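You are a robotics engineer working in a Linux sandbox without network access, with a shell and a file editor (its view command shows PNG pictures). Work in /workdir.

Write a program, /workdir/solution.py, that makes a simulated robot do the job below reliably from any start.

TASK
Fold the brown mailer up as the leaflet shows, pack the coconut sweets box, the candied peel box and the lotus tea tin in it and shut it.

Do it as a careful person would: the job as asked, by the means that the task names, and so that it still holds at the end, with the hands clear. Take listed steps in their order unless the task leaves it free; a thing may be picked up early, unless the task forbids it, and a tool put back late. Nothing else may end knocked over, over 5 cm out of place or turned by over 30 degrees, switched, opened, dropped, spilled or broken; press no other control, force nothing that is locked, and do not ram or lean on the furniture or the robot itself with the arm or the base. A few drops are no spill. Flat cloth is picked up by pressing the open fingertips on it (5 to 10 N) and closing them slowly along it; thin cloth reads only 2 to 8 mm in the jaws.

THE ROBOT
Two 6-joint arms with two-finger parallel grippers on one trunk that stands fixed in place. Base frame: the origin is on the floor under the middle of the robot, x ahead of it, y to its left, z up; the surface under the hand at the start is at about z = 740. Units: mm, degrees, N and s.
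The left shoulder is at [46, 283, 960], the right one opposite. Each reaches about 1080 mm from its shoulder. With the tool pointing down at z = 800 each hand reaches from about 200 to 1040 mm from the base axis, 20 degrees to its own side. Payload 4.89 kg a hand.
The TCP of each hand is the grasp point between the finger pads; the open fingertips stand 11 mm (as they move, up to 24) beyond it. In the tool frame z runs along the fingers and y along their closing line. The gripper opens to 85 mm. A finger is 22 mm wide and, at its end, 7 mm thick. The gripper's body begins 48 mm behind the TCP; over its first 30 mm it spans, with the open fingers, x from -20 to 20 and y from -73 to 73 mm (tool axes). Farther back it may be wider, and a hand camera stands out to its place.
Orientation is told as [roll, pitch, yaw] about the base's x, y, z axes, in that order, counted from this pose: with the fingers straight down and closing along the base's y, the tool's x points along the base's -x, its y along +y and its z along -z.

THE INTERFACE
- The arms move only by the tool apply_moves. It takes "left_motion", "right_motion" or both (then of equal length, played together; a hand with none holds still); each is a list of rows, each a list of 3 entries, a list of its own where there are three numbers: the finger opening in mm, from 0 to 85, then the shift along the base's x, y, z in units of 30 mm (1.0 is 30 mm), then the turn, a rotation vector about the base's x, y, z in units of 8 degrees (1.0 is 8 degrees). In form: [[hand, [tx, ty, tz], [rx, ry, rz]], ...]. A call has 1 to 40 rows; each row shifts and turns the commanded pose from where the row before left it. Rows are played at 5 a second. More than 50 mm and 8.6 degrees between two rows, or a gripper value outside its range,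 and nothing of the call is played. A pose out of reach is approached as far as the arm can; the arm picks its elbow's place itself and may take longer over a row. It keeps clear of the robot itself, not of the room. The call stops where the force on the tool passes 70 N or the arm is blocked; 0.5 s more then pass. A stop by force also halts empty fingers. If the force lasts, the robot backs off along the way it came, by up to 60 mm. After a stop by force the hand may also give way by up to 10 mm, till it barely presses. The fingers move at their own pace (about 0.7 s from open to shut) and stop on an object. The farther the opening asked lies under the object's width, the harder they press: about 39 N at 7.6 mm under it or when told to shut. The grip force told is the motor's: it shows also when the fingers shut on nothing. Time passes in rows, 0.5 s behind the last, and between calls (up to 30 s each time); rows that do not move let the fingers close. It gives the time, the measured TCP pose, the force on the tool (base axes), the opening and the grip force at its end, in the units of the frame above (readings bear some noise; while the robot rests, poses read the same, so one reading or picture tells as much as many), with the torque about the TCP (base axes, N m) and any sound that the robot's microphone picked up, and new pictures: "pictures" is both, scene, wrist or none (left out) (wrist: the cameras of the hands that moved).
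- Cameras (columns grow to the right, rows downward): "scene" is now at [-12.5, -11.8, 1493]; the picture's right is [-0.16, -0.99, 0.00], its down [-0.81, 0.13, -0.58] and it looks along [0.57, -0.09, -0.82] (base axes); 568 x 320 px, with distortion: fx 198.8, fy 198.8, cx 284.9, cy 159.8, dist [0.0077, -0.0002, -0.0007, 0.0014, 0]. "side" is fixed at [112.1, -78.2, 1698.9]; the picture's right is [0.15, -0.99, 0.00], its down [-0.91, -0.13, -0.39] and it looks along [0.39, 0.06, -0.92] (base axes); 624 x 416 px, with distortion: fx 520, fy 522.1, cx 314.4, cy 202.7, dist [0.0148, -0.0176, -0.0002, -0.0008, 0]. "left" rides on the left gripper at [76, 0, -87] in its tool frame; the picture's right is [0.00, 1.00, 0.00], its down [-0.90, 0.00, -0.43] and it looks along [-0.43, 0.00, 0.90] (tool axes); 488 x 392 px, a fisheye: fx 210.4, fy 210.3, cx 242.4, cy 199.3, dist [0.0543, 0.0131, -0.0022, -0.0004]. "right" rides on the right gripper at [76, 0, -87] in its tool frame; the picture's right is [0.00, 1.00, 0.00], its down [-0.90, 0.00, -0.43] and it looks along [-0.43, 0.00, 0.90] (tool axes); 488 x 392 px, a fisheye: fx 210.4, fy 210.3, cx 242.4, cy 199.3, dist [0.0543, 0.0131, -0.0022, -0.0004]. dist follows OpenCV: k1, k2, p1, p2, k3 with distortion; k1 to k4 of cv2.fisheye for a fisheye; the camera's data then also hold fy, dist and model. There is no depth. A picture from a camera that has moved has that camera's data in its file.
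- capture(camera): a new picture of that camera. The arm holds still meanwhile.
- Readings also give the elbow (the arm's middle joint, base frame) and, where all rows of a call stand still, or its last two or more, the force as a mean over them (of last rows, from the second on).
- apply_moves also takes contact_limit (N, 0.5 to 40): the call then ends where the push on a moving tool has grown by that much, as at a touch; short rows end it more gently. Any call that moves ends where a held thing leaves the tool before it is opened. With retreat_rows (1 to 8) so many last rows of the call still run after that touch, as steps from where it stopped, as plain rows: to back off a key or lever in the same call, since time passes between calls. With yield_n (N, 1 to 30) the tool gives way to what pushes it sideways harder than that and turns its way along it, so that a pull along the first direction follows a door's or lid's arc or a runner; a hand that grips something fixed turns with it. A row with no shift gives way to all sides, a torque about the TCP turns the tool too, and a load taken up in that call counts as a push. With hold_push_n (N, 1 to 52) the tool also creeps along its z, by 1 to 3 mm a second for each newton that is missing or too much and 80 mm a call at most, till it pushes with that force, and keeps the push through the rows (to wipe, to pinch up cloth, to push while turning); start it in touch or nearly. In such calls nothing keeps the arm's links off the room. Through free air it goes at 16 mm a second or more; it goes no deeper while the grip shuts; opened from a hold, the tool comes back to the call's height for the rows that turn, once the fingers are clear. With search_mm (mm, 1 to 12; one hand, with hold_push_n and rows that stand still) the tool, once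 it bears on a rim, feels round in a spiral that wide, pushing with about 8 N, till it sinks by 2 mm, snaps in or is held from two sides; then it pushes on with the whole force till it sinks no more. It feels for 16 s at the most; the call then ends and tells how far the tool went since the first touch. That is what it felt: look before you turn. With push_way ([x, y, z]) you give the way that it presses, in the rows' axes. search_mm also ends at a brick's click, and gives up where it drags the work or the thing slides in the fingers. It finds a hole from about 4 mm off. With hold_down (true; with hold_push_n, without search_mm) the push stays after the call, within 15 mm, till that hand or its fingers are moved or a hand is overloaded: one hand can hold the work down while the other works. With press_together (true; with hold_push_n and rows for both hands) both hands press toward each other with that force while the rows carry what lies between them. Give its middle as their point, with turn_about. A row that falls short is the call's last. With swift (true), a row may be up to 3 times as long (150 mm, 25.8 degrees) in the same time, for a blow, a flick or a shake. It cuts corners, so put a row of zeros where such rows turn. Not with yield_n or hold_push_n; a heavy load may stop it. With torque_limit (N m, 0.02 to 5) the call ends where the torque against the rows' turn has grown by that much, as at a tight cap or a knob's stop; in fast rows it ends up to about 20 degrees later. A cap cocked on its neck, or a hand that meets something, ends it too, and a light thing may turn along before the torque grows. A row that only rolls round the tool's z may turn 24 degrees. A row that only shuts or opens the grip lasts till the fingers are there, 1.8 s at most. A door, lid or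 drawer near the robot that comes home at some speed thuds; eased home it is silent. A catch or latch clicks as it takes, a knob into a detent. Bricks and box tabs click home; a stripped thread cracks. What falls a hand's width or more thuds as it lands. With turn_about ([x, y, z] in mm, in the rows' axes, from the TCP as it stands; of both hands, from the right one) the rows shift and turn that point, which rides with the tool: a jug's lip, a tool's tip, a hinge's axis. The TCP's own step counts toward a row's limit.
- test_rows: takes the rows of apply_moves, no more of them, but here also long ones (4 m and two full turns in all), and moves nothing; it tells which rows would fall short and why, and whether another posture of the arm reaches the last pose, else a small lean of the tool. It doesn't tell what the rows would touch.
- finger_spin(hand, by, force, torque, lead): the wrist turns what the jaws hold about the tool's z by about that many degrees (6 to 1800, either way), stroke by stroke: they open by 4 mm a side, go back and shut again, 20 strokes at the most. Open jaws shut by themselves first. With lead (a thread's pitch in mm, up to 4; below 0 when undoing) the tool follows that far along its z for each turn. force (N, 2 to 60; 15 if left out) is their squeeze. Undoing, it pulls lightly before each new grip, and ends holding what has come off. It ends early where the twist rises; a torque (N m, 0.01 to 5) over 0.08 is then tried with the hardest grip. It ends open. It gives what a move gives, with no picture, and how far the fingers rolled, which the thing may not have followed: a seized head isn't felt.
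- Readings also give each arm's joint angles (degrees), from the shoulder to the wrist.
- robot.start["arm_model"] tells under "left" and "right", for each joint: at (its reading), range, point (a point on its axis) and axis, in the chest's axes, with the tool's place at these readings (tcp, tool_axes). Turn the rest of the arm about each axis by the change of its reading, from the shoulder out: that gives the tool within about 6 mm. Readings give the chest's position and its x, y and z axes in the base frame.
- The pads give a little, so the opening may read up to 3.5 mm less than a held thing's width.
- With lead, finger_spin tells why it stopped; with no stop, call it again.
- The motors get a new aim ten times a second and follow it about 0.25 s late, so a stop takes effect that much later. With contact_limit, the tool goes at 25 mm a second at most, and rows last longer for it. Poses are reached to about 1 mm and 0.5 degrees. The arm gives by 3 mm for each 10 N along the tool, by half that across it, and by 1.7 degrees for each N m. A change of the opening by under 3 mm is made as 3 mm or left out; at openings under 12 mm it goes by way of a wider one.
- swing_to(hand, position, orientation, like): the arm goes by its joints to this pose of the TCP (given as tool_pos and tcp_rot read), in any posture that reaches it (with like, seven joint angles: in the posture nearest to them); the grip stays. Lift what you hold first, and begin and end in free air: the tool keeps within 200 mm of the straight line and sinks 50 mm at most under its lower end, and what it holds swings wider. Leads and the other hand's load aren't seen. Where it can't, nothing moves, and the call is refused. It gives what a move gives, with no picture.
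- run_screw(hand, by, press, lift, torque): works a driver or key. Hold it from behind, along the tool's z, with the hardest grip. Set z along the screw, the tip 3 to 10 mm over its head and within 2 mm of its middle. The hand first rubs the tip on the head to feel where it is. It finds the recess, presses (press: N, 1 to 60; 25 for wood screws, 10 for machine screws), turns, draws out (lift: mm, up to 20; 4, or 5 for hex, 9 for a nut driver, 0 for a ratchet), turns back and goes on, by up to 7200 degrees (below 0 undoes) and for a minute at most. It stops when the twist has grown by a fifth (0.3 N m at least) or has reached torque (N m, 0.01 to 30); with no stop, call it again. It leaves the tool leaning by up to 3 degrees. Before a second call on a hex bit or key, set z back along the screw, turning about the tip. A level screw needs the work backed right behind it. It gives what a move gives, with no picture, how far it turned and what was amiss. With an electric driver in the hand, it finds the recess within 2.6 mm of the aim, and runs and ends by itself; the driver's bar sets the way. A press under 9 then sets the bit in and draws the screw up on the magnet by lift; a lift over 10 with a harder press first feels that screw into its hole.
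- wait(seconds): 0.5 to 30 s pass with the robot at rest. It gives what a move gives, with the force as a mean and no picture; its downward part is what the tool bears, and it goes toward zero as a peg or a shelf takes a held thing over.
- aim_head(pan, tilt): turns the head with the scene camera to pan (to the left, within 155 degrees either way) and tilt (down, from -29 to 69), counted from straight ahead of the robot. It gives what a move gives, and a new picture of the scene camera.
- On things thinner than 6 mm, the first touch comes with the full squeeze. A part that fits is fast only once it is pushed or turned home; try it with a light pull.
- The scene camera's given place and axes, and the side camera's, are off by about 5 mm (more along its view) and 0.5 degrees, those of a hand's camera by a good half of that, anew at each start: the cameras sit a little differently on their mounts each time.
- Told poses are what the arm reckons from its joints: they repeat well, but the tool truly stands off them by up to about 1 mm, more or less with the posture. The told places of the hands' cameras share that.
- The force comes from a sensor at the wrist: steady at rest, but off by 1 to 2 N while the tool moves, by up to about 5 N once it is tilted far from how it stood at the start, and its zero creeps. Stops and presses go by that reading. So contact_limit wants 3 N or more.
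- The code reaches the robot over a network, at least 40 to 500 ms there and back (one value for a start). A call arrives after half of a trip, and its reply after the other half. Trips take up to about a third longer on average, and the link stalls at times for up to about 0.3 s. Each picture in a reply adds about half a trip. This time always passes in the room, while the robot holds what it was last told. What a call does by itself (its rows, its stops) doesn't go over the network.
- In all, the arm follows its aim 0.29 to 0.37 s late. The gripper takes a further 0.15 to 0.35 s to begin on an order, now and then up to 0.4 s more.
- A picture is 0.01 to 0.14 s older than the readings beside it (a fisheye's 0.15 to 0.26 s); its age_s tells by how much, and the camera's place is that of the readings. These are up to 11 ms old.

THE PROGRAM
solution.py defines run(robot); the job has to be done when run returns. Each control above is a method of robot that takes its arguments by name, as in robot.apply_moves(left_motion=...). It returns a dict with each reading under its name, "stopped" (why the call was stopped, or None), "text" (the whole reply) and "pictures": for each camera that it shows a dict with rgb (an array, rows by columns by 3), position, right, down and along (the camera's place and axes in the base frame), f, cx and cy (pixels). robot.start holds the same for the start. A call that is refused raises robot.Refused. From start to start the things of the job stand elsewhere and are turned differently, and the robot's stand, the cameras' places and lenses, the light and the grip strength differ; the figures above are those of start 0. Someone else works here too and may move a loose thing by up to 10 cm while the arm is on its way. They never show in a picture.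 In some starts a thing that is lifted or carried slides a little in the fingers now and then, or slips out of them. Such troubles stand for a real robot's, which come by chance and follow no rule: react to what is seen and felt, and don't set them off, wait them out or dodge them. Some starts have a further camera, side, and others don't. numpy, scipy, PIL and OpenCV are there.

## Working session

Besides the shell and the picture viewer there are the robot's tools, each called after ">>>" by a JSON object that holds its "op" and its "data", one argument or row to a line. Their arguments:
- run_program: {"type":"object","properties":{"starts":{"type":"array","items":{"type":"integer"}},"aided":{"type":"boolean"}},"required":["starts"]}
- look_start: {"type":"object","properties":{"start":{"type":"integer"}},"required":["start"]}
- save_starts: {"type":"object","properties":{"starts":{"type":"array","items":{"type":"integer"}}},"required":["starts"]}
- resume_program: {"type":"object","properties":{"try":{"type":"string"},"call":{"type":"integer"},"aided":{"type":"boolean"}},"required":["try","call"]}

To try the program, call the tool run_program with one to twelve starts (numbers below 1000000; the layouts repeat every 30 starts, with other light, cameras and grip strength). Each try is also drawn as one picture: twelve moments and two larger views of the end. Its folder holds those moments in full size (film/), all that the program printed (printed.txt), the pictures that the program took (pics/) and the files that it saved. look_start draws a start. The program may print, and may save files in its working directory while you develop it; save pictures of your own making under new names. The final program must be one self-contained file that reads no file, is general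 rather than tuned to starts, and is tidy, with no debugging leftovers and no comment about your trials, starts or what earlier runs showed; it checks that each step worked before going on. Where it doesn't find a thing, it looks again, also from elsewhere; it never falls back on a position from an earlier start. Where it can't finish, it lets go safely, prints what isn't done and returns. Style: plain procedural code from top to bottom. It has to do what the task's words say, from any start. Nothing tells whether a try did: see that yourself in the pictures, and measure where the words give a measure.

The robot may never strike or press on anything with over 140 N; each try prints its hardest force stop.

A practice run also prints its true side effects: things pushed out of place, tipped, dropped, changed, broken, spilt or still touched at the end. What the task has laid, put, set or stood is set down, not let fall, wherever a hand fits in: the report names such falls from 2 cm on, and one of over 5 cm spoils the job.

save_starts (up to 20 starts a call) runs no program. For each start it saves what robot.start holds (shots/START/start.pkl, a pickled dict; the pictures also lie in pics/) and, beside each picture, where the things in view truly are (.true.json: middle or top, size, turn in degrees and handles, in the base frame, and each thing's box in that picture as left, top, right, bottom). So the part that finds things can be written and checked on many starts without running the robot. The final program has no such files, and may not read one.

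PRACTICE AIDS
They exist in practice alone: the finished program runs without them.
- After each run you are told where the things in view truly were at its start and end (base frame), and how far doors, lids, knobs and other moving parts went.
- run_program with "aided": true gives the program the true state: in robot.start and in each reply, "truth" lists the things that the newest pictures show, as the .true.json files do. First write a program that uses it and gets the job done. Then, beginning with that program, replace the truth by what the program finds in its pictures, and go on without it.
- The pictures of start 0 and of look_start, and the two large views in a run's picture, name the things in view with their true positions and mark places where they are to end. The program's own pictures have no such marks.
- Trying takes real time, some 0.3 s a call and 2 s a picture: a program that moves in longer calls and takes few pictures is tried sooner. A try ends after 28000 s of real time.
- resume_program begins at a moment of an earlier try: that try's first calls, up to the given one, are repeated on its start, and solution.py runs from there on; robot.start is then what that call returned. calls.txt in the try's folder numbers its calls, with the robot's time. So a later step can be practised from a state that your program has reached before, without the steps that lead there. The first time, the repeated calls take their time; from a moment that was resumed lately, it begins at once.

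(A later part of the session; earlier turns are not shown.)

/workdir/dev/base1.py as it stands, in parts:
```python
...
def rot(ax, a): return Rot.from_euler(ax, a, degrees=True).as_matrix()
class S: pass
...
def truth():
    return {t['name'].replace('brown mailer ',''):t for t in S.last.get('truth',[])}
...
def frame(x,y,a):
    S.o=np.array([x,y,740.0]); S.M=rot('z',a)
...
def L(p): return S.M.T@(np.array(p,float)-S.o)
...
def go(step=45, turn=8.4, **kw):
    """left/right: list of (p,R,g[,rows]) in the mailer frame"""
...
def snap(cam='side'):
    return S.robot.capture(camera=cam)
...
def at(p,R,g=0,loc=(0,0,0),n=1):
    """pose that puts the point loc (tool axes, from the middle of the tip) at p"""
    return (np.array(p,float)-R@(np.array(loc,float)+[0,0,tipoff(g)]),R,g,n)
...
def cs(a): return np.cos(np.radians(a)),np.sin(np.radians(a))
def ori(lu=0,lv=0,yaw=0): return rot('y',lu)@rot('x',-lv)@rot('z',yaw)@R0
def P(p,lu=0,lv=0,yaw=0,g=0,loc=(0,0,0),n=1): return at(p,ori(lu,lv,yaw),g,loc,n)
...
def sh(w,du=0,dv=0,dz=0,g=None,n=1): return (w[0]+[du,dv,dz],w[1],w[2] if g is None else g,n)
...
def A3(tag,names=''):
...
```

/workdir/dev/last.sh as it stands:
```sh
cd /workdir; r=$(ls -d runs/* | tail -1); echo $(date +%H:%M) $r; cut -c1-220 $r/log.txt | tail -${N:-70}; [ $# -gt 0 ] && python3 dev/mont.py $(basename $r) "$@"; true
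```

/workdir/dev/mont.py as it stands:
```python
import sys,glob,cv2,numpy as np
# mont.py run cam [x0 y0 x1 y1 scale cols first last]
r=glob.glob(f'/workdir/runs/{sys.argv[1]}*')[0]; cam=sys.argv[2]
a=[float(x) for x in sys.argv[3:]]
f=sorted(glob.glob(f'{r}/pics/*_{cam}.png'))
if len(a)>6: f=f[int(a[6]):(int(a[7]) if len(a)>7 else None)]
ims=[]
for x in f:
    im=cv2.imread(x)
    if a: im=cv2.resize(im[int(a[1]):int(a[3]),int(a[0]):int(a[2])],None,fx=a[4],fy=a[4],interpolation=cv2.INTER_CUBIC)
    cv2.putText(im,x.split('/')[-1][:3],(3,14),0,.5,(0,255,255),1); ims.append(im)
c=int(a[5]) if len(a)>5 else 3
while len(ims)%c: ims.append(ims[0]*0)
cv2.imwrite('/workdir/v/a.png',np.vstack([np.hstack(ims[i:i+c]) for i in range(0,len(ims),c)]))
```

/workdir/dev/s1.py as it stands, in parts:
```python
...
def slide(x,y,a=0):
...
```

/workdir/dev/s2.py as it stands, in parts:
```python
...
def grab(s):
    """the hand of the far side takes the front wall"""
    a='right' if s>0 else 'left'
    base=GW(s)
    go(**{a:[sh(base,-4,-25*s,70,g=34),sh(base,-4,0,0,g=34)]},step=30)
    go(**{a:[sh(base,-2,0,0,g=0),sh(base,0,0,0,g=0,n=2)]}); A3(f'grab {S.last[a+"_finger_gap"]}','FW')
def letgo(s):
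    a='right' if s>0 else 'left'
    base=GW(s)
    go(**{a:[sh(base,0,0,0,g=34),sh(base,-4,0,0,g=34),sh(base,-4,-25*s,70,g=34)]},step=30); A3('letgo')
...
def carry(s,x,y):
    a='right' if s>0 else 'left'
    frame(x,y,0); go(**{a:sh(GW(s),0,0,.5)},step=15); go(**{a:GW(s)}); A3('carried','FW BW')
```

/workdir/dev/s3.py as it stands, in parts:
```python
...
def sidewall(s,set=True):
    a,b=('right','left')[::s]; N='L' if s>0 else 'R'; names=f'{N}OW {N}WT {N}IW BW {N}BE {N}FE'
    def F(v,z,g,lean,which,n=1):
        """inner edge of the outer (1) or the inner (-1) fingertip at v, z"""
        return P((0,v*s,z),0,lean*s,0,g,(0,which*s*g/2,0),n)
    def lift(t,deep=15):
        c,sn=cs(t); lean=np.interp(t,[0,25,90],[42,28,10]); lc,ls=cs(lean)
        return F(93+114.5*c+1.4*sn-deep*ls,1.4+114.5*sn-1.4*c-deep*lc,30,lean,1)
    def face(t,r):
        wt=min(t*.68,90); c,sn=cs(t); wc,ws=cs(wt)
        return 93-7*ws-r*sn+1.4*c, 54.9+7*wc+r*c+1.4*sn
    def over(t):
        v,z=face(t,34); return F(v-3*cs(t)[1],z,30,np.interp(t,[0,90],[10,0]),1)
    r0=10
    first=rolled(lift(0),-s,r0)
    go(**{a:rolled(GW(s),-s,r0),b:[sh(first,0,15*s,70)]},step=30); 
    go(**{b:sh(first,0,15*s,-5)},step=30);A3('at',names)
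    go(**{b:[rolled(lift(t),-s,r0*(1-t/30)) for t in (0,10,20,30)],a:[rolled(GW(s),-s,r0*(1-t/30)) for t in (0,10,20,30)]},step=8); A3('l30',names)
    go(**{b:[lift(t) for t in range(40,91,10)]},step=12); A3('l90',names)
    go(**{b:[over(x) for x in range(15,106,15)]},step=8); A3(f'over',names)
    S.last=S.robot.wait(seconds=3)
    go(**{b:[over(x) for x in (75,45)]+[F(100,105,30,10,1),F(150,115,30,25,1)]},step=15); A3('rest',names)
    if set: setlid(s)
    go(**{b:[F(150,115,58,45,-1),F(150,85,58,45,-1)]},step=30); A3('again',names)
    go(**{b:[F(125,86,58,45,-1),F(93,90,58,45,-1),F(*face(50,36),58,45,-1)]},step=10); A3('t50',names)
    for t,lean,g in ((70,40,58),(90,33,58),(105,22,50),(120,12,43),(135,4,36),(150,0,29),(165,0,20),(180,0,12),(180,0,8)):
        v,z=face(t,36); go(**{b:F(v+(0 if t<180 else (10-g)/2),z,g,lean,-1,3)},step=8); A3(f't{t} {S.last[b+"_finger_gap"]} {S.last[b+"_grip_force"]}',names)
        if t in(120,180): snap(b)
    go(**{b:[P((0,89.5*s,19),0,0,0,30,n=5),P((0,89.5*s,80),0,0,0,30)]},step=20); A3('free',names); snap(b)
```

>>> {"op": "resume_program", "data": {
  "try": "025_start0",
  "call": 59,
  "aided": true
}}

```text
start 0: the program ran to its end; ended at 227 s after 28 calls; force stops 0; side effects: gift front is still touched; picture: runs/026_start0/film.png
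truly, at the start (base frame, mm): brown mailer middle [441.0, -40.0, 741.0], turned -87.0 degrees; coconut sweets box middle [439.0, 266.0, 751.0], turned -151.0 degrees; brown mailer inside top [445.0, -40.0, 743.0], turned -87.0 degrees; candied peel box middle [508.0, -287.0, 750.0], turned 49.0 degrees; lotus tea tin middle [658.0, -246.0, 752.0], turned 50.0 degrees; filter housing middle [601.0, -378.0, 807.0], turned -90.0 degrees; filter housing middle [496.0, -378.0, 807.0], turned -90.0 degrees; filter housing middle [391.0, -378.0, 807.0], turned -90.0 degrees; yellow end piece middle [571.0, -458.0, 747.0], turned -90.0 degrees; yellow end piece middle [481.0, -458.0, 747.0], turned -90.0 degrees; brown mailer left lid wing middle [585.0, 68.0, 741.0], turned to 0.0 degrees (shut 90.0, open 0.0); brown mailer left back ear middle [509.0, 74.0, 741.0], turned to 0.0 degrees (shut 90.0, open 0.0); yellow end piece middle [391.0, -458.0, 747.0], turned -90.0 degrees; leaflet middle [785.0, 15.0, 873.0], turned -90.0 degrees; brown mailer left inner wall middle [432.0, 139.0, 741.0], turned to -0.0 degrees (shut 90.0, open 0.0); brown mailer right inner wall middle [449.0, -219.0, 741.0], turned to 0.0 degrees (shut 90.0, open 0.0)
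truly, at the end (base frame, mm): brown mailer middle [424.0, -21.0, 742.0], turned -90.0 degrees; coconut sweets box middle [439.0, 266.0, 751.0], turned -151.0 degrees; brown mailer inside top [428.0, -21.0, 743.0], turned -90.0 degrees; candied peel box middle [508.0, -287.0, 750.0], turned 49.0 degrees; lotus tea tin middle [658.0, -246.0, 752.0], turned 50.0 degrees; brown mailer right front ear middle [396.0, -113.0, 767.0], turned to 83.0 degrees (shut 90.0, open 0.0); brown mailer left wall top middle [424.0, 70.0, 795.0], turned to 80.2 degrees (shut 90.0, open 0.0); brown mailer left lid wing middle [480.0, 80.0, 842.0], turned to -7.9 degrees (shut 90.0, open 0.0); brown mailer front wall middle [375.0, -21.0, 768.0], turned to 90.1 degrees (shut 90.0, open 0.0); brown mailer left inner wall middle [424.0, 66.0, 770.0], turned to 98.9 degrees (shut 90.0, open 0.0); brown mailer left outer wall middle [424.0, 73.0, 768.0], turned to 89.5 degrees (shut 90.0, open 0.0); brown mailer left back ear middle [453.0, 70.0, 767.0], turned to 89.4 degrees (shut 90.0, open 0.0); brown mailer left front ear middle [396.0, 69.0, 767.0], turned to 89.4 degrees (shut 90.0, open 0.0); brown mailer right back ear middle [453.0, -115.0, 767.0], turned to 77.0 degrees (shut 90.0, open 0.0); brown mailer right outer wall middle [424.0, -141.0, 742.0], turned to 0.8 degrees (shut 90.0, open 0.0); brown mailer lid middle [477.0, -21.0, 842.0], turned to -1.5 degrees (shut 90.0, open 0.0)
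truly, parts that move: brown mailer left lid wing turns from 90 (shut) to 0 (open) degrees: 0 at the start, -8 to 0 on the way, -7.9 at the end; brown mailer left back ear turns from 90 (shut) to 0 (open) degrees: 0 at the start, -25.1 to 140.2 on the way, 89.4 at the end; brown mailer left inner wall turns from 90 (shut) to 0 (open) degrees: -0 at the start, -0 to 100.1 on the way, 98.9 at the end; brown mailer right inner wall turns from 90 (shut) to 0 (open) degrees: 0 at the start, 0 to 0 on the way, -0 at the end; brown mailer right outer wall turns from 90 (shut) to 0 (open) degrees: -0 at the start, -0 to 9.9 on the way, 0.8 at the end; brown mailer left outer wall turns from 90 (shut) to 0 (open) degrees: -0 at the start, -0.1 to 90.4 on the way, 89.5 at the end; brown mailer right wall top turns from 90 (shut) to 0 (open) degrees: -0 at the start, -0 to 0.5 on the way, 0.4 at the end; brown mailer left wall top turns from 90 (shut) to 0 (open) degrees: -0 at the start, -0.7 to 88.2 on the way, 80.2 at the end
```

```bash
cd /workdir; sh dev/last.sh left 60 40 428 340 1.2 2 -4
```

```text
12:54 runs/026_start0
[at] t=172 lF[0,-1,1] rF[-2,0,4] LOW=0 LWT=-0 LIW=1 BW=80 LBE=80 LFE=83 M[0,-1,17] a0 tilt10
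[l30] t=174 lF[0,1,0] rF[-1,0,7] LOW=19 LWT=10 LIW=8 LBE=80 LFE=83 M[0,0,2] a0 tilt0
[l90] t=177 lF[0,1,0] rF[0,-1,6] LOW=84 LWT=8 LIW=7 LBE=88 LFE=89 M[0,-1,2] a0 tilt0
[over] t=181 lF[0,0,3] rF[-2,-2,6] LOW=90 LWT=70 LIW=32 BW=80 LBE=90 LFE=90 M[-1,-1,2] a0 tilt0
[rest] t=188 lF[0,-1,0] rF[-3,0,12] LOW=50 LWT=39 LIW=14 BW=80 LBE=80 M[-1,-1,2] a0 tilt0
[held 5] t=199 lF[-1,-1,1] rF[-1,0,5] BW=91 L=2 M[-1,-1,2] a0 tilt0
[rel] t=201 lF[-2,-1,2] rF[0,1,4] BW=85 L=1 M[-1,-1,2] a0 tilt0
[again] t=206 lF[0,0,2] rF[-1,1,1] LOW=48 LWT=39 LIW=14 LBE=80 LFE=86 M[-1,-1,2] a0 tilt0
[t50] t=209 lF[-1,0,2] rF[-1,-1,4] LOW=81 LWT=47 LIW=16 LBE=87 LFE=89 M[-1,-1,2] a0 tilt0
[t70 58.0 0.6] t=211 lF[1,0,2] rF[-5,-4,12] LOW=81 LWT=59 LIW=20 LBE=87 LFE=89 M[-1,-1,1] a0 tilt0
[t90 58.0 0.5] t=212 lF[0,0,2] rF[-1,-1,4] LOW=82 LWT=71 LIW=25 BW=81 LBE=87 LFE=89 M[-1,-1,2] a0 tilt0
[t105 50.0 0.5] t=213 lF[0,0,1] rF[-2,-2,6] LOW=84 LWT=79 LIW=26 BW=81 LBE=88 LFE=89 M[-1,-1,2] a0 tilt0
[t120 43.3 0.0] t=215 lF[0,0,3] rF[-2,-1,6] LOW=89 LWT=83 LIW=35 BW=81 LBE=94 LFE=89 M[-1,-1,1] a0 tilt0
[t135 36.4 0.6] t=216 lF[0,-1,3] rF[-1,1,4] LOW=88 LWT=87 LIW=45 BW=82 LBE=89 LFE=89 M[-1,-1,1] a0 tilt0
[t150 28.0 1.3] t=218 lF[0,-1,3] rF[0,1,0] LOW=88 LWT=88 LIW=60 BW=82 LBE=89 LFE=89 M[-1,-1,2] a0 tilt0
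[t165 18.8 2.9] t=219 lF[0,-2,6] rF[-2,-2,4] LOW=89 LWT=88 LIW=75 BW=82 LBE=90 LFE=89 M[-1,-1,1] a0 tilt0
[t180 16.4 18.9] t=220 lF[0,-8,7] rF[-1,2,4] LOW=89 LWT=80 LIW=87 BW=82 LBE=89 LFE=89 M[-1,0,1] a0 tilt0
[t180 9.7 6.4] t=223 lF[-2,0,10] rF[-1,2,4] LOW=90 LWT=80 LIW=100 BW=83 LBE=89 LFE=89 M[-1,0,2] a0 tilt0 | heard: click
[free] t=226 lF[0,0,-1] rF[0,1,2] LOW=90 LWT=80 LIW=99 LBE=89 LFE=89 M[-1,-1,2] a0 tilt0
```

View /workdir/v/a.png

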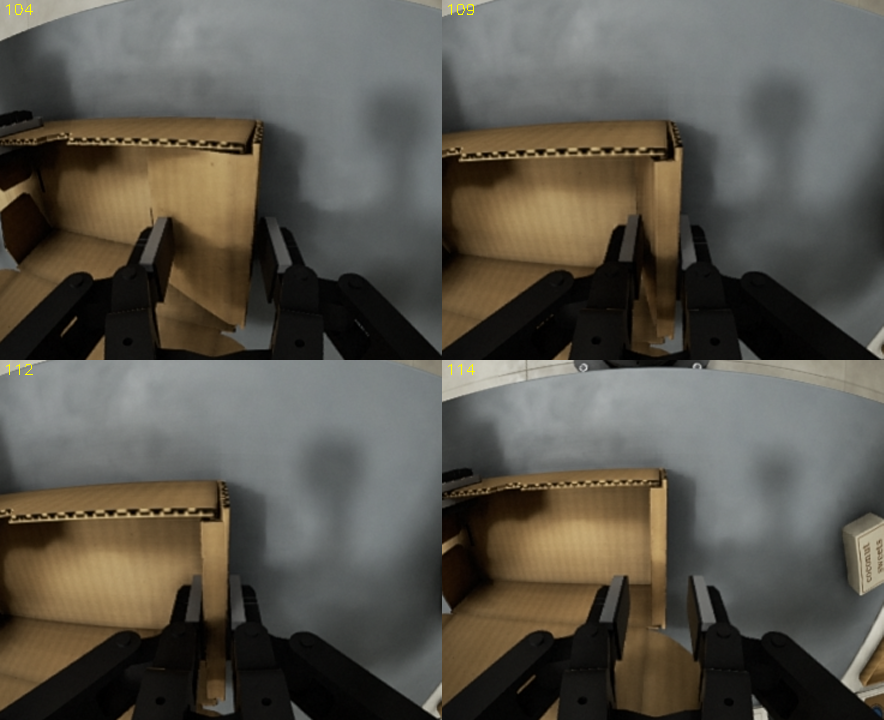

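```bash
cd /workdir
cat dev/base1.py dev/s1.py dev/s2.py dev/s3.py > solution.py; cat >> solution.py <<'E'
def main(robot):
    frame(425,-20,0); S.cmd['right']=S.cmd['right'][:2]+(0,)
    go(left=P((-30,330,200),0,0,-90))
    carry(1,425,60); letgo(1); go(right=P((-30,-230,200),0,0,0)); grab(-1)
    sidewall(-1,False)
    go(right=P((-30,-230,200),0,0,0)); letgo(-1); go(left=P((-30,230,200),0,0,-90)); A3('end'); snap('side'); snap('scene')
E
tail -1 runs/026_start0/calls.txt
```

```text
87 226.5 s capture
```

>>> {"op": "resume_program", "data": {
  "try": "026_start0",
  "call": 87,
  "aided": true
}}

```text
start 0: the program ran to its end; ended at 290 s after 37 calls; force stops 0; side effects: none; picture: runs/027_start0/film.png
truly, at the start (base frame, mm): brown mailer middle [441.0, -40.0, 741.0], turned -87.0 degrees; coconut sweets box middle [439.0, 266.0, 751.0], turned -151.0 degrees; brown mailer inside top [445.0, -40.0, 743.0], turned -87.0 degrees; candied peel box middle [508.0, -287.0, 750.0], turned 49.0 degrees; lotus tea tin middle [658.0, -246.0, 752.0], turned 50.0 degrees; filter housing middle [601.0, -378.0, 807.0], turned -90.0 degrees; filter housing middle [496.0, -378.0, 807.0], turned -90.0 degrees; filter housing middle [391.0, -378.0, 807.0], turned -90.0 degrees; yellow end piece middle [571.0, -458.0, 747.0], turned -90.0 degrees; yellow end piece middle [481.0, -458.0, 747.0], turned -90.0 degrees; brown mailer left lid wing middle [585.0, 68.0, 741.0], turned to 0.0 degrees (shut 90.0, open 0.0); brown mailer left back ear middle [509.0, 74.0, 741.0], turned to 0.0 degrees (shut 90.0, open 0.0); yellow end piece middle [391.0, -458.0, 747.0], turned -90.0 degrees; leaflet middle [785.0, 15.0, 873.0], turned -90.0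 degrees; brown mailer left inner wall middle [432.0, 139.0, 741.0], turned to -0.0 degrees (shut 90.0, open 0.0); brown mailer right inner wall middle [449.0, -219.0, 741.0], turned to 0.0 degrees (shut 90.0, open 0.0)
truly, at the end (base frame, mm): brown mailer middle [426.0, 60.0, 741.0], turned -90.0 degrees; coconut sweets box middle [439.0, 266.0, 751.0], turned -151.0 degrees; brown mailer inside top [430.0, 60.0, 743.0], turned -90.0 degrees; candied peel box middle [508.0, -287.0, 750.0], turned 49.0 degrees; brown mailer right lid wing middle [477.0, -41.0, 842.0], turned to 8.2 degrees (shut 90.0, open 0.0); brown mailer left lid wing middle [482.0, 161.0, 842.0], turned to -7.8 degrees (shut 90.0, open 0.0); brown mailer right inner wall middle [427.0, -43.0, 804.0], turned to 36.5 degrees (shut 90.0, open 0.0); brown mailer right wall top middle [427.0, -66.0, 786.0], turned to 57.8 degrees (shut 90.0, open 0.0); brown mailer left wall top middle [426.0, 150.0, 795.0], turned to 80.2 degrees (shut 90.0, open 0.0); brown mailer right outer wall middle [427.0, -50.0, 762.0], turned to 51.0 degrees (shut 90.0, open 0.0); brown mailer right front ear middle [399.0, -32.0, 767.0], turned to 85.9 degrees (shut 90.0, open 0.0); brown mailer left outer wall middle [426.0, 153.0, 768.0], turned to 89.5 degrees (shut 90.0, open 0.0); brown mailer left inner wall middle [426.0, 146.0, 770.0], turned to 98.9 degrees (shut 90.0, open 0.0); drip plate middle [393.0, 401.0, 747.0], turned -90.0 degrees; brown mailer right back ear middle [455.0, -32.0, 767.0], turned to 84.8 degrees (shut 90.0, open 0.0); brown mailer tuck flap middle [482.0, 60.0, 912.0], turned to 1.0 degrees (shut 90.0, open 0.0)
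truly, parts that move: brown mailer left lid wing turns from 90 (shut) to 0 (open) degrees: 0 at the start, -7.9 to 0 on the way, -7.8 at the end; brown mailer left back ear turns from 90 (shut) to 0 (open) degrees: 0 at the start, 0 to 93.7 on the way, 89.4 at the end; brown mailer left inner wall turns from 90 (shut) to 0 (open) degrees: -0 at the start, -0 to 100.1 on the way, 98.9 at the end; brown mailer right inner wall turns from 90 (shut) to 0 (open) degrees: 0 at the start, 0 to 66 on the way, 36.5 at the end; brown mailer right front ear turns from 90 (shut) to 0 (open) degrees: 83.1 at the start, 83 to 90 on the way, 85.9 at the end; brown mailer front wall turns from 90 (shut) to 0 (open) degrees: 89.8 at the start, 89.7 to 90.2 on the way, 89.8 at the end; brown mailer right outer wall turns from 90 (shut) to 0 (open) degrees: 0 at the start, -0.8 to 90.4 on the way, 51 at the end; brown mailer right back ear turns from 90 (shut) to 0 (open) degrees: 77.1 at the start, 77 to 90 on the way, 84.8 at the end
```

```bash
cd /workdir; sh dev/last.sh side 130 60 560 400 2 1 -1;tail -1 runs/027_start0/calls.txt
```

```text
12:59 runs/027_start0
[carried] t=233 lF[0,-1,0] rF[-4,-2,14] FW=90 BW=88 M[-1,0,2] a0 tilt0
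[letgo] t=236 lF[0,-1,0] rF[-1,0,0] BW=88 FW=90 L=-1 LWT=80 RBE=77 RFE=83 RIW=-0 RLW=10 ROW=1 RWT=0 TF=1 M[-1,0,1] a0 tilt0
[grab 2.8] t=243 lF[-1,-1,0] rF[-1,0,0] FW=90 M[0,-1,2] a0 tilt0
[at] t=246 lF[0,-1,0] rF[-1,-1,0] ROW=-1 RWT=0 RIW=-0 BW=88 RBE=77 RFE=83 M[1,2,18] a0 tilt10
[l30] t=247 lF[0,1,1] rF[-1,-1,-1] ROW=19 RWT=10 RIW=9 RBE=77 RFE=83 M[2,0,2] a0 tilt0
[l90] t=250 lF[0,0,1] rF[-1,-1,0] ROW=85 RWT=7 RIW=6 RFE=89 M[2,0,2] a0 tilt0
[over] t=254 lF[0,-1,1] rF[-1,0,3] ROW=90 RWT=91 RIW=11 RBE=90 RFE=90 M[2,0,2] a0 tilt0
[rest] t=261 lF[0,0,1] rF[-1,0,0] ROW=50 RWT=51 RIW=1 BW=88 M[2,0,2] a0 tilt0
[again] t=262 lF[0,0,0] rF[-2,-1,0] ROW=50 RWT=51 RIW=1 RBE=85 RFE=86 M[2,0,2] a0 tilt0
[t50] t=265 lF[0,0,0] rF[-2,-1,0] ROW=80 RWT=62 RIW=2 RBE=88 RFE=88 M[2,0,2] a0 tilt0
[t70 58.0 0.3] t=266 lF[-1,0,0] rF[-1,0,0] ROW=81 RWT=74 RIW=4 RBE=88 RFE=89 M[2,0,2] a0 tilt0
[t90 58.0 0.7] t=268 lF[0,-1,0] rF[-1,0,1] ROW=82 RWT=87 RIW=6 RBE=88 RFE=89 M[2,0,2] a0 tilt0
[t105 50.0 0.0] t=269 lF[-1,0,0] rF[-1,0,1] ROW=85 RWT=96 RIW=8 RBE=89 RFE=89 M[1,0,2] a0 tilt0
[t120 43.3 0.4] t=270 lF[1,-1,0] rF[-1,-1,4] ROW=86 RWT=92 RIW=26 RBE=89 RFE=89 M[2,1,2] a0 tilt0
STOP stopped in row 3 (right hand): the held thing left the tool;
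[t135 36.8 0.7] t=273 lF[1,-2,0] rF[-1,1,2] ROW=89 RWT=98 RIW=33 RBE=89 RFE=89 M[2,0,2] a0 tilt0
STOP stopped in row 3 (right hand): the held thing left the tool;
[t150 29.3 1.1] t=275 lF[0,0,0] rF[0,0,3] ROW=89 RWT=99 RIW=46 RBE=89 RFE=89 M[1,0,2] a0 tilt0
[t165 21.1 4.2] t=277 lF[0,0,0] rF[-1,2,10] ROW=90 RWT=99 RIW=58 RBE=90 RFE=90 M[1,0,1] a0 tilt0
[t180 19.6 30.0] t=278 lF[1,-4,0] rF[-3,7,12] ROW=89 RWT=95 RIW=66 RBE=89 RFE=89 M[2,-1,1] a0 tilt0
[t180 19.6 29.9] t=280 lF[1,-4,0] rF[-3,7,13] ROW=89 RWT=95 RIW=66 RBE=89 RFE=89 M[2,-1,1] a0 tilt0
[free] t=284 lF[0,-1,0] rF[-1,0,0] ROW=51 RWT=58 RIW=36 RBE=85 RFE=86 M[1,0,2] a0 tilt0
[letgo] t=288 lF[0,-1,0] rF[0,0,0] BW=88 FW=90 L=-1 LBE=89 LFE=89 LIW=99 LLW=-8 LOW=90 LWT=80 RLW=8 TF=1 M[1,0,1] a0 tilt0
[end] t=290 lF[0,0,0] rF[0,0,0] LFE=89 LIW=99 LLW=-8 LOW=90 LWT=80 RFE=86 RIW=36 RLW=8 ROW=51 RWT=58 M[1,0,1] a0 tilt0
124 289.8 s capture
```

View /workdir/v/a.png

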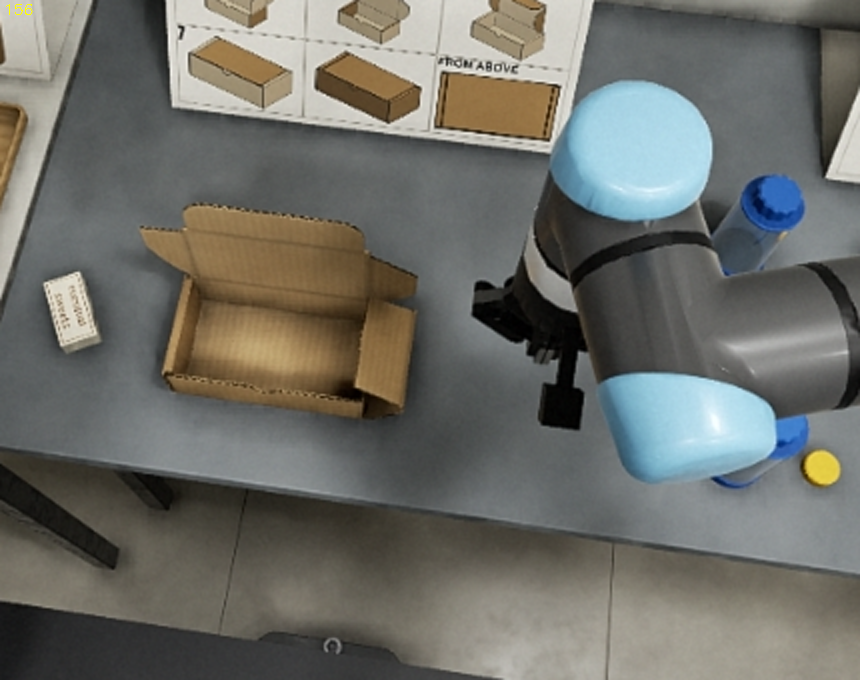

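```bash
cd /workdir; python3 - <<'E'
s=open('dev/s3.py').read()
old=s[s.index("    for t,lean,g in ((70,40,58)"):]
new='''    for t,r,lean,g in ((70,36,40,58),(90,36,33,58),(105,37,22,52),(120,39,12,46),(135,42,4,40),(150,45,0,33)):
        v,z=face(t,r); go(**{b:F(v,z,g,lean,-1,3)},step=8); A3(f't{t} {S.last[b+"_finger_gap"]} {S.last[b+"_grip_force"]}',names)
    for g,z in ((24,13),(17,13.5),(11,14),(4,14)):
        go(**{b:F(94.6-max(g,10)/2-g/2,z,g,0,-1,4)}); A3(f'g{g} {S.last[b+"_finger_gap"]} {S.last[b+"_grip_force"]}',names)
    go(**{b:[P((0,89.5*s,14),0,0,0,30,n=5),P((0,89.5*s,80),0,0,0,30)]},step=20); A3('free',names)
'''
s=s.replace(old,new)
open('dev/s3.py','w').write(s)
E
cat dev/base1.py dev/s1.py dev/s2.py dev/s3.py > solution.py; cat >> solution.py <<'E'
def main(robot):
    frame(425,-20,0); S.cmd['right']=S.cmd['right'][:2]+(0,)
    go(left=P((-30,330,200),0,0,-90))
    carry(1,425,60); letgo(1); go(right=P((-30,-230,200),0,0,0)); grab(-1)
    sidewall(-1,False)
    go(right=P((-30,-230,200),0,0,0)); letgo(-1); go(left=P((-30,230,200),0,0,-90)); A3('end'); snap('side'); snap('scene')
E
```

```text
(no output)
```

>>> {"op": "resume_program", "data": {
  "try": "026_start0",
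  "call": 87,
  "aided": true
}}

```text
start 0: the program ran to its end; ended at 293 s after 34 calls; force stops 0; side effects: none; picture: runs/028_start0/film.png
truly, at the start (base frame, mm): brown mailer middle [441.0, -40.0, 741.0], turned -87.0 degrees; coconut sweets box middle [439.0, 266.0, 751.0], turned -151.0 degrees; brown mailer inside top [445.0, -40.0, 743.0], turned -87.0 degrees; candied peel box middle [508.0, -287.0, 750.0], turned 49.0 degrees; lotus tea tin middle [658.0, -246.0, 752.0], turned 50.0 degrees; filter housing middle [601.0, -378.0, 807.0], turned -90.0 degrees; filter housing middle [496.0, -378.0, 807.0], turned -90.0 degrees; filter housing middle [391.0, -378.0, 807.0], turned -90.0 degrees; yellow end piece middle [571.0, -458.0, 747.0], turned -90.0 degrees; yellow end piece middle [481.0, -458.0, 747.0], turned -90.0 degrees; brown mailer left lid wing middle [585.0, 68.0, 741.0], turned to 0.0 degrees (shut 90.0, open 0.0); brown mailer left back ear middle [509.0, 74.0, 741.0], turned to 0.0 degrees (shut 90.0, open 0.0); yellow end piece middle [391.0, -458.0, 747.0], turned -90.0 degrees; leaflet middle [785.0, 15.0, 873.0], turned -90.0 degrees; brown mailer left inner wall middle [432.0, 139.0, 741.0], turned to -0.0 degrees (shut 90.0, open 0.0); brown mailer right inner wall middle [449.0, -219.0, 741.0], turned to 0.0 degrees (shut 90.0, open 0.0)
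truly, at the end (base frame, mm): brown mailer middle [426.0, 60.0, 741.0], turned -90.0 degrees; coconut sweets box middle [439.0, 266.0, 751.0], turned -151.0 degrees; brown mailer inside top [430.0, 60.0, 743.0], turned -90.0 degrees; candied peel box middle [508.0, -287.0, 750.0], turned 49.0 degrees; brown mailer right lid wing middle [476.0, -41.0, 842.0], turned to 8.3 degrees (shut 90.0, open 0.0); brown mailer left lid wing middle [480.0, 161.0, 842.0], turned to -7.8 degrees (shut 90.0, open 0.0); brown mailer right wall top middle [427.0, -30.0, 795.0], turned to 81.3 degrees (shut 90.0, open 0.0); brown mailer left wall top middle [426.0, 150.0, 795.0], turned to 80.2 degrees (shut 90.0, open 0.0); brown mailer right outer wall middle [427.0, -33.0, 768.0], turned to 89.5 degrees (shut 90.0, open 0.0); brown mailer left outer wall middle [426.0, 154.0, 768.0], turned to 89.5 degrees (shut 90.0, open 0.0); brown mailer right front ear middle [399.0, -30.0, 767.0], turned to 89.4 degrees (shut 90.0, open 0.0); brown mailer right inner wall middle [427.0, -26.0, 770.0], turned to 97.8 degrees (shut 90.0, open 0.0); brown mailer left inner wall middle [426.0, 147.0, 770.0], turned to 98.9 degrees (shut 90.0, open 0.0); drip plate middle [393.0, 401.0, 747.0], turned -90.0 degrees; brown mailer right back ear middle [455.0, -30.0, 767.0], turned to 89.4 degrees (shut 90.0, open 0.0); brown mailer tuck flap middle [480.0, 60.0, 912.0], turned to 1.0 degrees (shut 90.0, open 0.0)
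truly, parts that move: brown mailer left lid wing turns from 90 (shut) to 0 (open) degrees: 0 at the start, -7.9 to 0 on the way, -7.8 at the end; brown mailer left back ear turns from 90 (shut) to 0 (open) degrees: 0 at the start, 0 to 0 on the way, 0 at the end; brown mailer left inner wall turns from 90 (shut) to 0 (open) degrees: -0 at the start, -0 to 98.9 on the way, 98.9 at the end; brown mailer right inner wall turns from 90 (shut) to 0 (open) degrees: 0 at the start, 0 to 99.2 on the way, 97.8 at the end; brown mailer right front ear turns from 90 (shut) to 0 (open) degrees: 83 at the start, 83 to 89.9 on the way, 89.4 at the end; brown mailer left wall top turns from 90 (shut) to 0 (open) degrees: 80.2 at the start, 80.2 to 80.2 on the way, 80.2 at the end; brown mailer front wall turns from 90 (shut) to 0 (open) degrees: 90.1 at the start, 89.7 to 90.2 on the way, 89.7 at the end; brown mailer left outer wall turns from 90 (shut) to 0 (open) degrees: 89.5 at the start, 89.5 to 89.5 on the way, 89.5 at the end
```

```bash
cd /workdir; N=16 sh dev/last.sh side 130 60 560 400 2 1 -1;tail -1 runs/028_start0/calls.txt
```

```text
13:02 runs/028_start0
[t50] t=264 lF[0,0,2] rF[-2,0,0] ROW=79 RWT=63 RIW=2 RBE=88 RFE=88 M[1,1,2] a0 tilt0
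[t70 58.0 0.3] t=266 lF[0,-1,2] rF[-2,-1,1] ROW=80 RWT=76 RIW=4 RBE=88 RFE=89 M[1,1,1] a0 tilt0
[t90 58.0 0.7] t=267 lF[0,-2,3] rF[-1,-1,1] ROW=80 RWT=89 RIW=6 RBE=88 RFE=89 M[1,1,2] a0 tilt0
[t105 52.4 0.7] t=268 lF[-1,0,2] rF[-1,-1,2] ROW=83 RWT=94 RIW=13 RBE=89 RFE=89 M[1,1,1] a0 tilt0
[t120 46.3 0.5] t=270 lF[-1,5,4] rF[-1,-3,6] ROW=84 RWT=86 RIW=34 RBE=89 RFE=89 M[1,2,1] a1 tilt0
[t135 41.2 0.5] t=272 lF[0,-1,3] rF[-1,0,1] ROW=88 RWT=98 RIW=35 RBE=89 RFE=89 M[1,1,2] a0 tilt0
[t150 34.4 0.3] t=274 lF[1,-2,0] rF[-1,1,3] ROW=89 RWT=98 RIW=50 RBE=89 RFE=89 M[1,1,2] a0 tilt0
STOP stopped in row 4 (right hand): the held thing left the tool;
[g24 24.8 1.1] t=277 lF[0,-2,3] rF[-1,1,0] ROW=89 RWT=91 RIW=69 RBE=89 RFE=89 M[1,0,2] a0 tilt0
STOP stopped in row 4 (right hand): the held thing left the tool;
[g17 16.8 0.1] t=280 lF[1,-1,1] rF[-1,0,0] ROW=90 RWT=80 RIW=99 RBE=89 RFE=89 M[2,0,2] a0 tilt0 | heard: click
[g11 10.8 0.8] t=282 lF[0,0,1] rF[-1,1,0] ROW=90 RWT=81 RIW=98 RBE=89 RFE=89 M[2,0,2] a0 tilt0
[g4 9.2 27.4] t=284 lF[0,1,1] rF[0,0,0] ROW=90 RWT=81 RIW=99 RBE=89 RFE=89 M[2,1,2] a0 tilt0
[free] t=287 lF[0,0,0] rF[0,0,0] ROW=90 RWT=81 RIW=98 RBE=89 RFE=89 M[1,0,2] a0 tilt0
[letgo] t=291 lF[0,-1,0] rF[0,0,0] BW=89 FW=90 L=-1 LFE=89 LIW=99 LLW=-8 LOW=90 LWT=80 RLW=8 RWT=81 TF=1 M[1,0,1] a0 tilt0
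[end] t=293 lF[0,0,0] rF[0,0,0] LFE=89 LIW=99 LLW=-8 LOW=90 LWT=80 RFE=89 RIW=98 RLW=8 ROW=90 RWT=81 M[1,0,1] a0 tilt0
121 293.1 s capture
```

```bash
cd /workdir
cat > dev/s4.py <<'E'
def pick(h,name,yaw,w,H):
    t=truth()[name]; c=L(t['centre']); print(t)
    R=rot('z',yaw)@ori(-10,0,0)
    G=lambda z,g,n=1:at((c[0],c[1],z),R,w)[:2]+(g,n)
    go(**{h:[G(150,w+20),G(50,w+20)]}); go(**{h:G(H-11,w+20)},step=15); go(**{h:G(H-11,0,2)}); A3(f'pick {S.last[h+"_finger_gap"]}','x')
    go(**{h:G(100,0)},step=25)
def place(h,v,w,H):
    G=lambda z,g,n=1:P((3,v,z),-10,0,0,w)[:2]+(g,n)
    go(**{h:[G(100,0),G(H-11+8,0)]},step=25); go(**{h:G(H-11+2.5,0)},step=4); A3('down','BW L')
    go(**{h:G(H-11+2.5,w+6,2)}); go(**{h:G(100,w+6)},step=25); A3('placed','BW L')
def where():
    for n,t in truth().items():
        if 'box' in n or 'tin' in n: print(n,np.round(L(t['centre'])),t['yaw'],t['tilt'])
def pack():
    S.last=S.robot.apply_moves(left_motion=[[34,[0,0,0],[0,0,0]]],pictures='both'); T=dict(truth())
    def seen(n,c):
        S.last['truth']=[dict(name=n,centre=c)]; return n
    pick('left',seen('a',[439,266,751]),29,36,22); place('left',31,36,22); go(left=P((-30,230,200),0,0,0))
    pick('right',seen('a',[508,-287,750]),-131,36,20); place('right',-31,36,20)
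    go(right=[P((3,0,70),-10,0,0,0,n=3),P((3,0,17),-10,0,0,0)],step=20); go(right=[P((3,0,17),-10,0,0,g,n=2) for g in (15,30,45,58)]); go(right=P((3,0,100),-10,0,0,58)); snap('right'); where()
    pick('right',seen('a',[658,-246,752]),20,44,24); place('right',0,44,24); snap('right')
    go(right=P((-30,-230,200),0,0,0),pictures='both'); where()
E
cat > dev/s5.py <<'E'
def TOP(s,z=130,g=0,n=1): return P((50,-30*s,z),0,-18*s,90*s,0)[:2]+(g,n)
def wing(s):
    a,b=('right','left')[::s]; N='L' if s>0 else 'R'; names=f'{N}LW BW L TF'
    up=sh(TOP(s,g=44),0,-25*s,78)
    def F(t,r=34,z=108):
        c,sn=cs(t); n=np.array([c,sn*s,0]); R=ori(np.interp(t,[0,90,150],[0,-12,-20]),np.interp(t,[0,90,150],[28,20,5])*s,0)
        m=R.T@n; reach=11*abs(m[0])+7*abs(m[1])
        return at(np.array([50-r*sn,(82+r*c)*s,z])+n*(1.4+reach),R,0)
    go(**{a:[P((0,-170*s,230),0,0,45*s,44),up],b:[P((40,200*s,200),0,10*s,0),sh(F(0),14,25*s,50)]})
    go(**{a:TOP(s,g=44),b:sh(F(0),14,0,0)},step=25); go(**{a:TOP(s,n=2)}); A3(f'top {S.last[a+"_finger_gap"]}',names)
    for ts in ((0,15,30,45),(60,75,90),(105,120,135),(150,),(162,)):
        go(**{b:[F(t) for t in ts]},step=7); A3(f'w{ts[-1]}',names)
    snap(b)
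    S.last=S.robot.wait(seconds=6); A3('held',names)
    go(**{b:[F(t) for t in (140,115,90,80)]+[sh(F(80),-20,50*s,60)]},step=12); A3('free',names)
    go(**{a:TOP(s,g=44,n=2)}); go(**{a:up,b:P((-30,230*s,230))},step=30); A3('free',names)
E
cat dev/base1.py dev/s[1-5].py > solution.py; cat >> solution.py <<'E'
def main(robot):
    frame(426,60,0)
    pack(); wing(1); wing(-1); snap('side')
E
```

```text
(no output)
```

>>> {"op": "resume_program", "data": {
  "try": "028_start0",
  "call": 121,
  "aided": true
}}

```text
start 0: the program ran to its end; ended at 422 s after 61 calls; force stops 1, the hardest at 80 N; side effects: none; picture: runs/029_start0/film.png
truly, at the start (base frame, mm): brown mailer middle [441.0, -40.0, 741.0], turned -87.0 degrees; coconut sweets box middle [439.0, 266.0, 751.0], turned -151.0 degrees; brown mailer inside top [445.0, -40.0, 743.0], turned -87.0 degrees; candied peel box middle [508.0, -287.0, 750.0], turned 49.0 degrees; lotus tea tin middle [658.0, -246.0, 752.0], turned 50.0 degrees; filter housing middle [601.0, -378.0, 807.0], turned -90.0 degrees; filter housing middle [496.0, -378.0, 807.0], turned -90.0 degrees; filter housing middle [391.0, -378.0, 807.0], turned -90.0 degrees; yellow end piece middle [571.0, -458.0, 747.0], turned -90.0 degrees; yellow end piece middle [481.0, -458.0, 747.0], turned -90.0 degrees; brown mailer left lid wing middle [585.0, 68.0, 741.0], turned to 0.0 degrees (shut 90.0, open 0.0); brown mailer left back ear middle [509.0, 74.0, 741.0], turned to 0.0 degrees (shut 90.0, open 0.0); yellow end piece middle [391.0, -458.0, 747.0], turned -90.0 degrees; leaflet middle [785.0, 15.0, 873.0], turned -90.0 degrees; brown mailer left inner wall middle [432.0, 139.0, 741.0],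 turned to -0.0 degrees (shut 90.0, open 0.0); brown mailer right inner wall middle [449.0, -219.0, 741.0], turned to 0.0 degrees (shut 90.0, open 0.0)
truly, at the end (base frame, mm): brown mailer middle [567.0, 151.0, 742.0], turned -147.0 degrees; coconut sweets box middle [433.0, 286.0, 751.0], turned 179.0 degrees; brown mailer inside top [569.0, 147.0, 743.0], turned -147.0 degrees; candied peel box middle [442.0, -30.0, 750.0], turned 165.0 degrees; lotus tea tin middle [430.0, 59.0, 752.0], turned 28.0 degrees; brown mailer tuck flap middle [561.0, 160.0, 896.0], turned to 1.3 degrees (shut 90.0, open 0.0); brown mailer right lid wing middle [495.0, 77.0, 835.0], turned to 6.7 degrees (shut 90.0, open 0.0); brown mailer lid middle [580.0, 130.0, 835.0], turned to 29.9 degrees (shut 90.0, open 0.0); brown mailer right wall top middle [492.0, 101.0, 794.0], turned to 95.0 degrees (shut 90.0, open 0.0); brown mailer right outer wall middle [489.0, 99.0, 768.0], turned to 89.5 degrees (shut 90.0, open 0.0); brown mailer front wall middle [540.0, 192.0, 768.0], turned to 89.8 degrees (shut 90.0, open 0.0); brown mailer back wall middle [594.0, 110.0, 768.0], turned to 90.5 degrees (shut 90.0, open 0.0); brown mailer left lid wing middle [666.0, 184.0, 837.0], turned to -7.9 degrees (shut 90.0, open 0.0); brown mailer left wall top middle [642.0, 200.0, 795.0], turned to 81.2 degrees (shut 90.0, open 0.0); brown mailer left inner wall middle [639.0, 198.0, 770.0], turned to 98.0 degrees (shut 90.0, open 0.0); filter housing middle [391.0, -378.0, 807.0], turned -90.0 degrees
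truly, parts that move: brown mailer left lid wing turns from 90 (shut) to 0 (open) degrees: 0 at the start, -8.1 to 0 on the way, -7.9 at the end; brown mailer left back ear turns from 90 (shut) to 0 (open) degrees: 0 at the start, 0 to 0 on the way, 0 at the end; brown mailer left inner wall turns from 90 (shut) to 0 (open) degrees: -0 at the start, -0 to 98.9 on the way, 98 at the end; brown mailer right inner wall turns from 90 (shut) to 0 (open) degrees: 0 at the start, 0 to 99.2 on the way, 84.2 at the end; brown mailer right front ear turns from 90 (shut) to 0 (open) degrees: 83 at the start, 83 to 89.9 on the way, 89.4 at the end; brown mailer left wall top turns from 90 (shut) to 0 (open) degrees: 80.2 at the start, 80.2 to 81.2 on the way, 81.2 at the end; brown mailer front wall turns from 90 (shut) to 0 (open) degrees: 90.1 at the start, 89.7 to 90.2 on the way, 89.8 at the end; brown mailer left outer wall turns from 90 (shut) to 0 (open) degrees: 89.5 at the start, 89.5 to 89.5 on the way, 89.5 at the end
```

```bash
cd /workdir; sh dev/last.sh side 130 60 560 400 2 1 -1;tail -1 runs/029_start0/calls.txt
```

```text
13:14 runs/029_start0
{'name': 'a', 'centre': [439, 266, 751]}
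[pick 36.0] t=302 lF[1,0,1] rF[0,0,0]  M[0,0,1] a0 tilt0
STOP stopped in row 6 (left hand): the held thing left the tool; 
[down] t=309 lF[1,0,0] rF[-1,0,1] BW=89 L=-1 M[0,0,1] a0 tilt0
[placed] t=312 lF[0,0,0] rF[0,0,1] BW=89 L=-1 M[0,0,1] a0 tilt0
{'name': 'a', 'centre': [508, -287, 750]}
[pick 36.0] t=322 lF[0,-1,1] rF[0,0,1]  M[0,0,1] a0 tilt0
STOP stopped in row 16 (right hand): the held thing left the tool
STOP stopped in row 6 (right hand): the force on the tool passed 
[down] t=333 lF[0,-1,0] rF[-1,0,0] BW=90 L=23 M[93,134,2] a-55 tilt0
[placed] t=337 lF[0,0,0] rF[0,0,0] BW=90 L=23 M[93,134,2] a-55 tilt0
coconut sweets box [  7. 226.  11.] 179.0 0
candied peel box [ 16. -90.  10.] 165.0 0
lotus tea tin [ 232. -306.   12.] 50.0 0
{'name': 'a', 'centre': [658, -246, 752]}
[pick 43.5] t=350 lF[0,-1,0] rF[-1,0,1]  M[95,145,2] a-61 tilt0
[down] t=358 lF[0,0,0] rF[0,0,0] BW=90 L=25 M[95,145,2] a-61 tilt0
[placed] t=361 lF[0,0,0] rF[-1,0,0] BW=90 L=25 M[95,145,2] a-61 tilt0
coconut sweets box [  7. 226.  11.] 179.0 0
candied peel box [ 16. -90.  10.] 165.0 0
lotus tea tin [ 4. -1. 12.] 28.0 0
[top 0.0] t=370 lF[0,-1,1] rF[-1,-1,0] LLW=-8 BW=90 L=30 TF=1 M[123,83,2] a-59 tilt0
[w45] t=372 lF[1,0,1] rF[-1,-1,0] BW=90 L=30 TF=1 M[123,83,2] a-59 tilt0
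[w90] t=374 lF[1,1,0] rF[-1,-1,0] BW=90 L=30 TF=1 M[123,83,2] a-59 tilt0
[w135] t=376 lF[1,0,0] rF[-1,-1,0] LLW=-8 BW=90 L=30 TF=1 M[123,83,2] a-59 tilt0
[w150] t=377 lF[1,0,0] rF[-1,-1,0] LLW=-8 BW=90 L=30 TF=1 M[123,83,2] a-59 tilt0
[w162] t=378 lF[1,0,0] rF[-1,-1,0] LLW=-8 BW=90 L=30 TF=1 M[123,83,2] a-59 tilt0
[held] t=385 lF[1,0,0] rF[-1,-1,1] LLW=-8 BW=90 L=30 TF=1 M[123,83,2] a-59 tilt0
[free] t=389 lF[1,0,0] rF[-1,-1,0] LLW=-8 BW=90 L=30 TF=1 M[123,83,2] a-59 tilt0
[free] t=392 lF[0,0,0] rF[-1,-1,0] LLW=-8 BW=90 L=30 TF=1 M[123,83,2] a-59 tilt0
[top 0.0] t=400 lF[0,0,2] rF[-2,0,0] RLW=6 BW=90 L=33 TF=1 M[120,86,1] a-57 tilt0
[w45] t=402 lF[0,0,2] rF[-2,0,0] RLW=6 BW=90 L=34 TF=1 M[120,86,2] a-57 tilt0
[w90] t=404 lF[0,0,2] rF[-1,0,0] RLW=6 BW=90 L=34 TF=1 M[120,86,1] a-57 tilt0
[w135] t=406 lF[0,0,2] rF[0,0,1] RLW=6 BW=90 L=34 TF=1 M[120,86,2] a-57 tilt0
[w150] t=407 lF[0,0,2] rF[0,0,0] RLW=6 BW=90 L=34 TF=1 M[120,86,2] a-57 tilt0
[w162] t=408 lF[0,0,2] rF[0,0,0] RLW=6 BW=90 L=34 TF=1 M[120,86,2] a-57 tilt0
[held] t=415 lF[0,0,2] rF[0,0,0] RLW=6 BW=90 L=34 TF=1 M[120,86,2] a-57 tilt0
[free] t=419 lF[0,0,2] rF[-1,0,0] RLW=6 BW=90 L=34 TF=1 M[121,86,2] a-57 tilt0
[free] t=422 lF[0,-1,0] rF[0,-1,0] RLW=7 BW=90 L=30 TF=1 M[141,91,2] a-57 tilt0
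182 422.0 s capture
```

View /workdir/runs/029_start0/film.png

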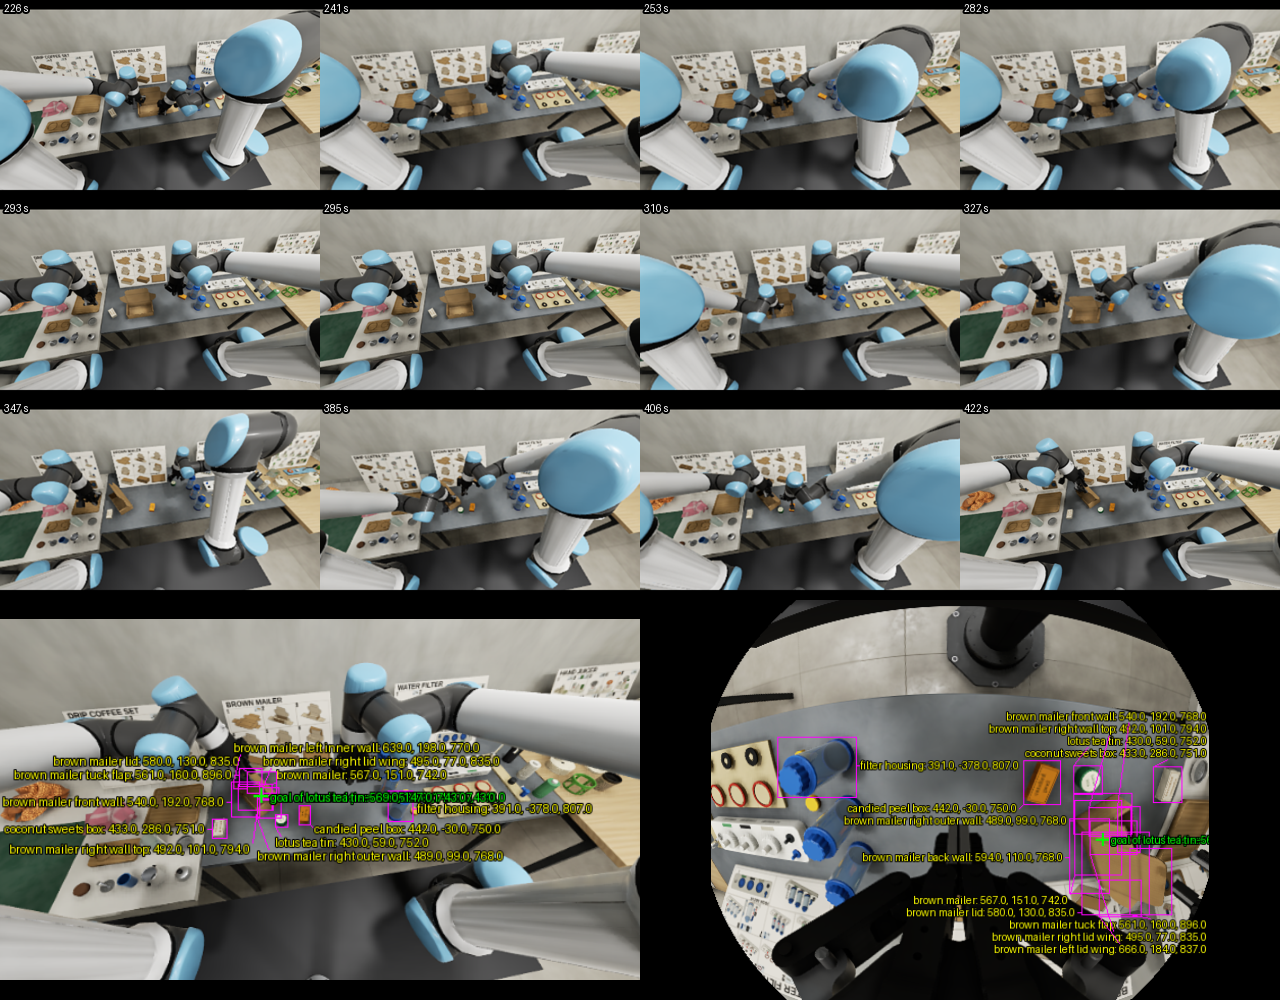

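```bash
cd /workdir; sed -n 120,142p runs/029_start0/calls.txt; grep -n "left the tool" -r runs/029_start0/printed.txt | head; ls runs/029_start0/film
```

```text
120 293.0 s capture
121 293.1 s capture
122 294.7 s apply_moves
123 299.1 s apply_moves
124 300.5 s apply_moves
125 302.2 s apply_moves
126 303.8 s apply_moves
127 305.5 s apply_moves
128 307.5 s apply_moves
129 308.6 s apply_moves
130 310.4 s apply_moves
131 311.9 s apply_moves
132 313.9 s apply_moves
133 318.5 s apply_moves
134 319.8 s apply_moves
135 321.6 s apply_moves
136 323.1 s apply_moves
137 327.0 s apply_moves
138 329.2 s apply_moves
139 333.3 s apply_moves
140 335.1 s apply_moves
141 336.7 s apply_moves
142 338.6 s apply_moves
00_226s.png
01_241s.png
02_253s.png
03_282s.png
04_293s.png
05_295s.png
06_310s.png
07_327s.png
08_347s.png
09_385s.png
10_406s.png
11_422s.png
```

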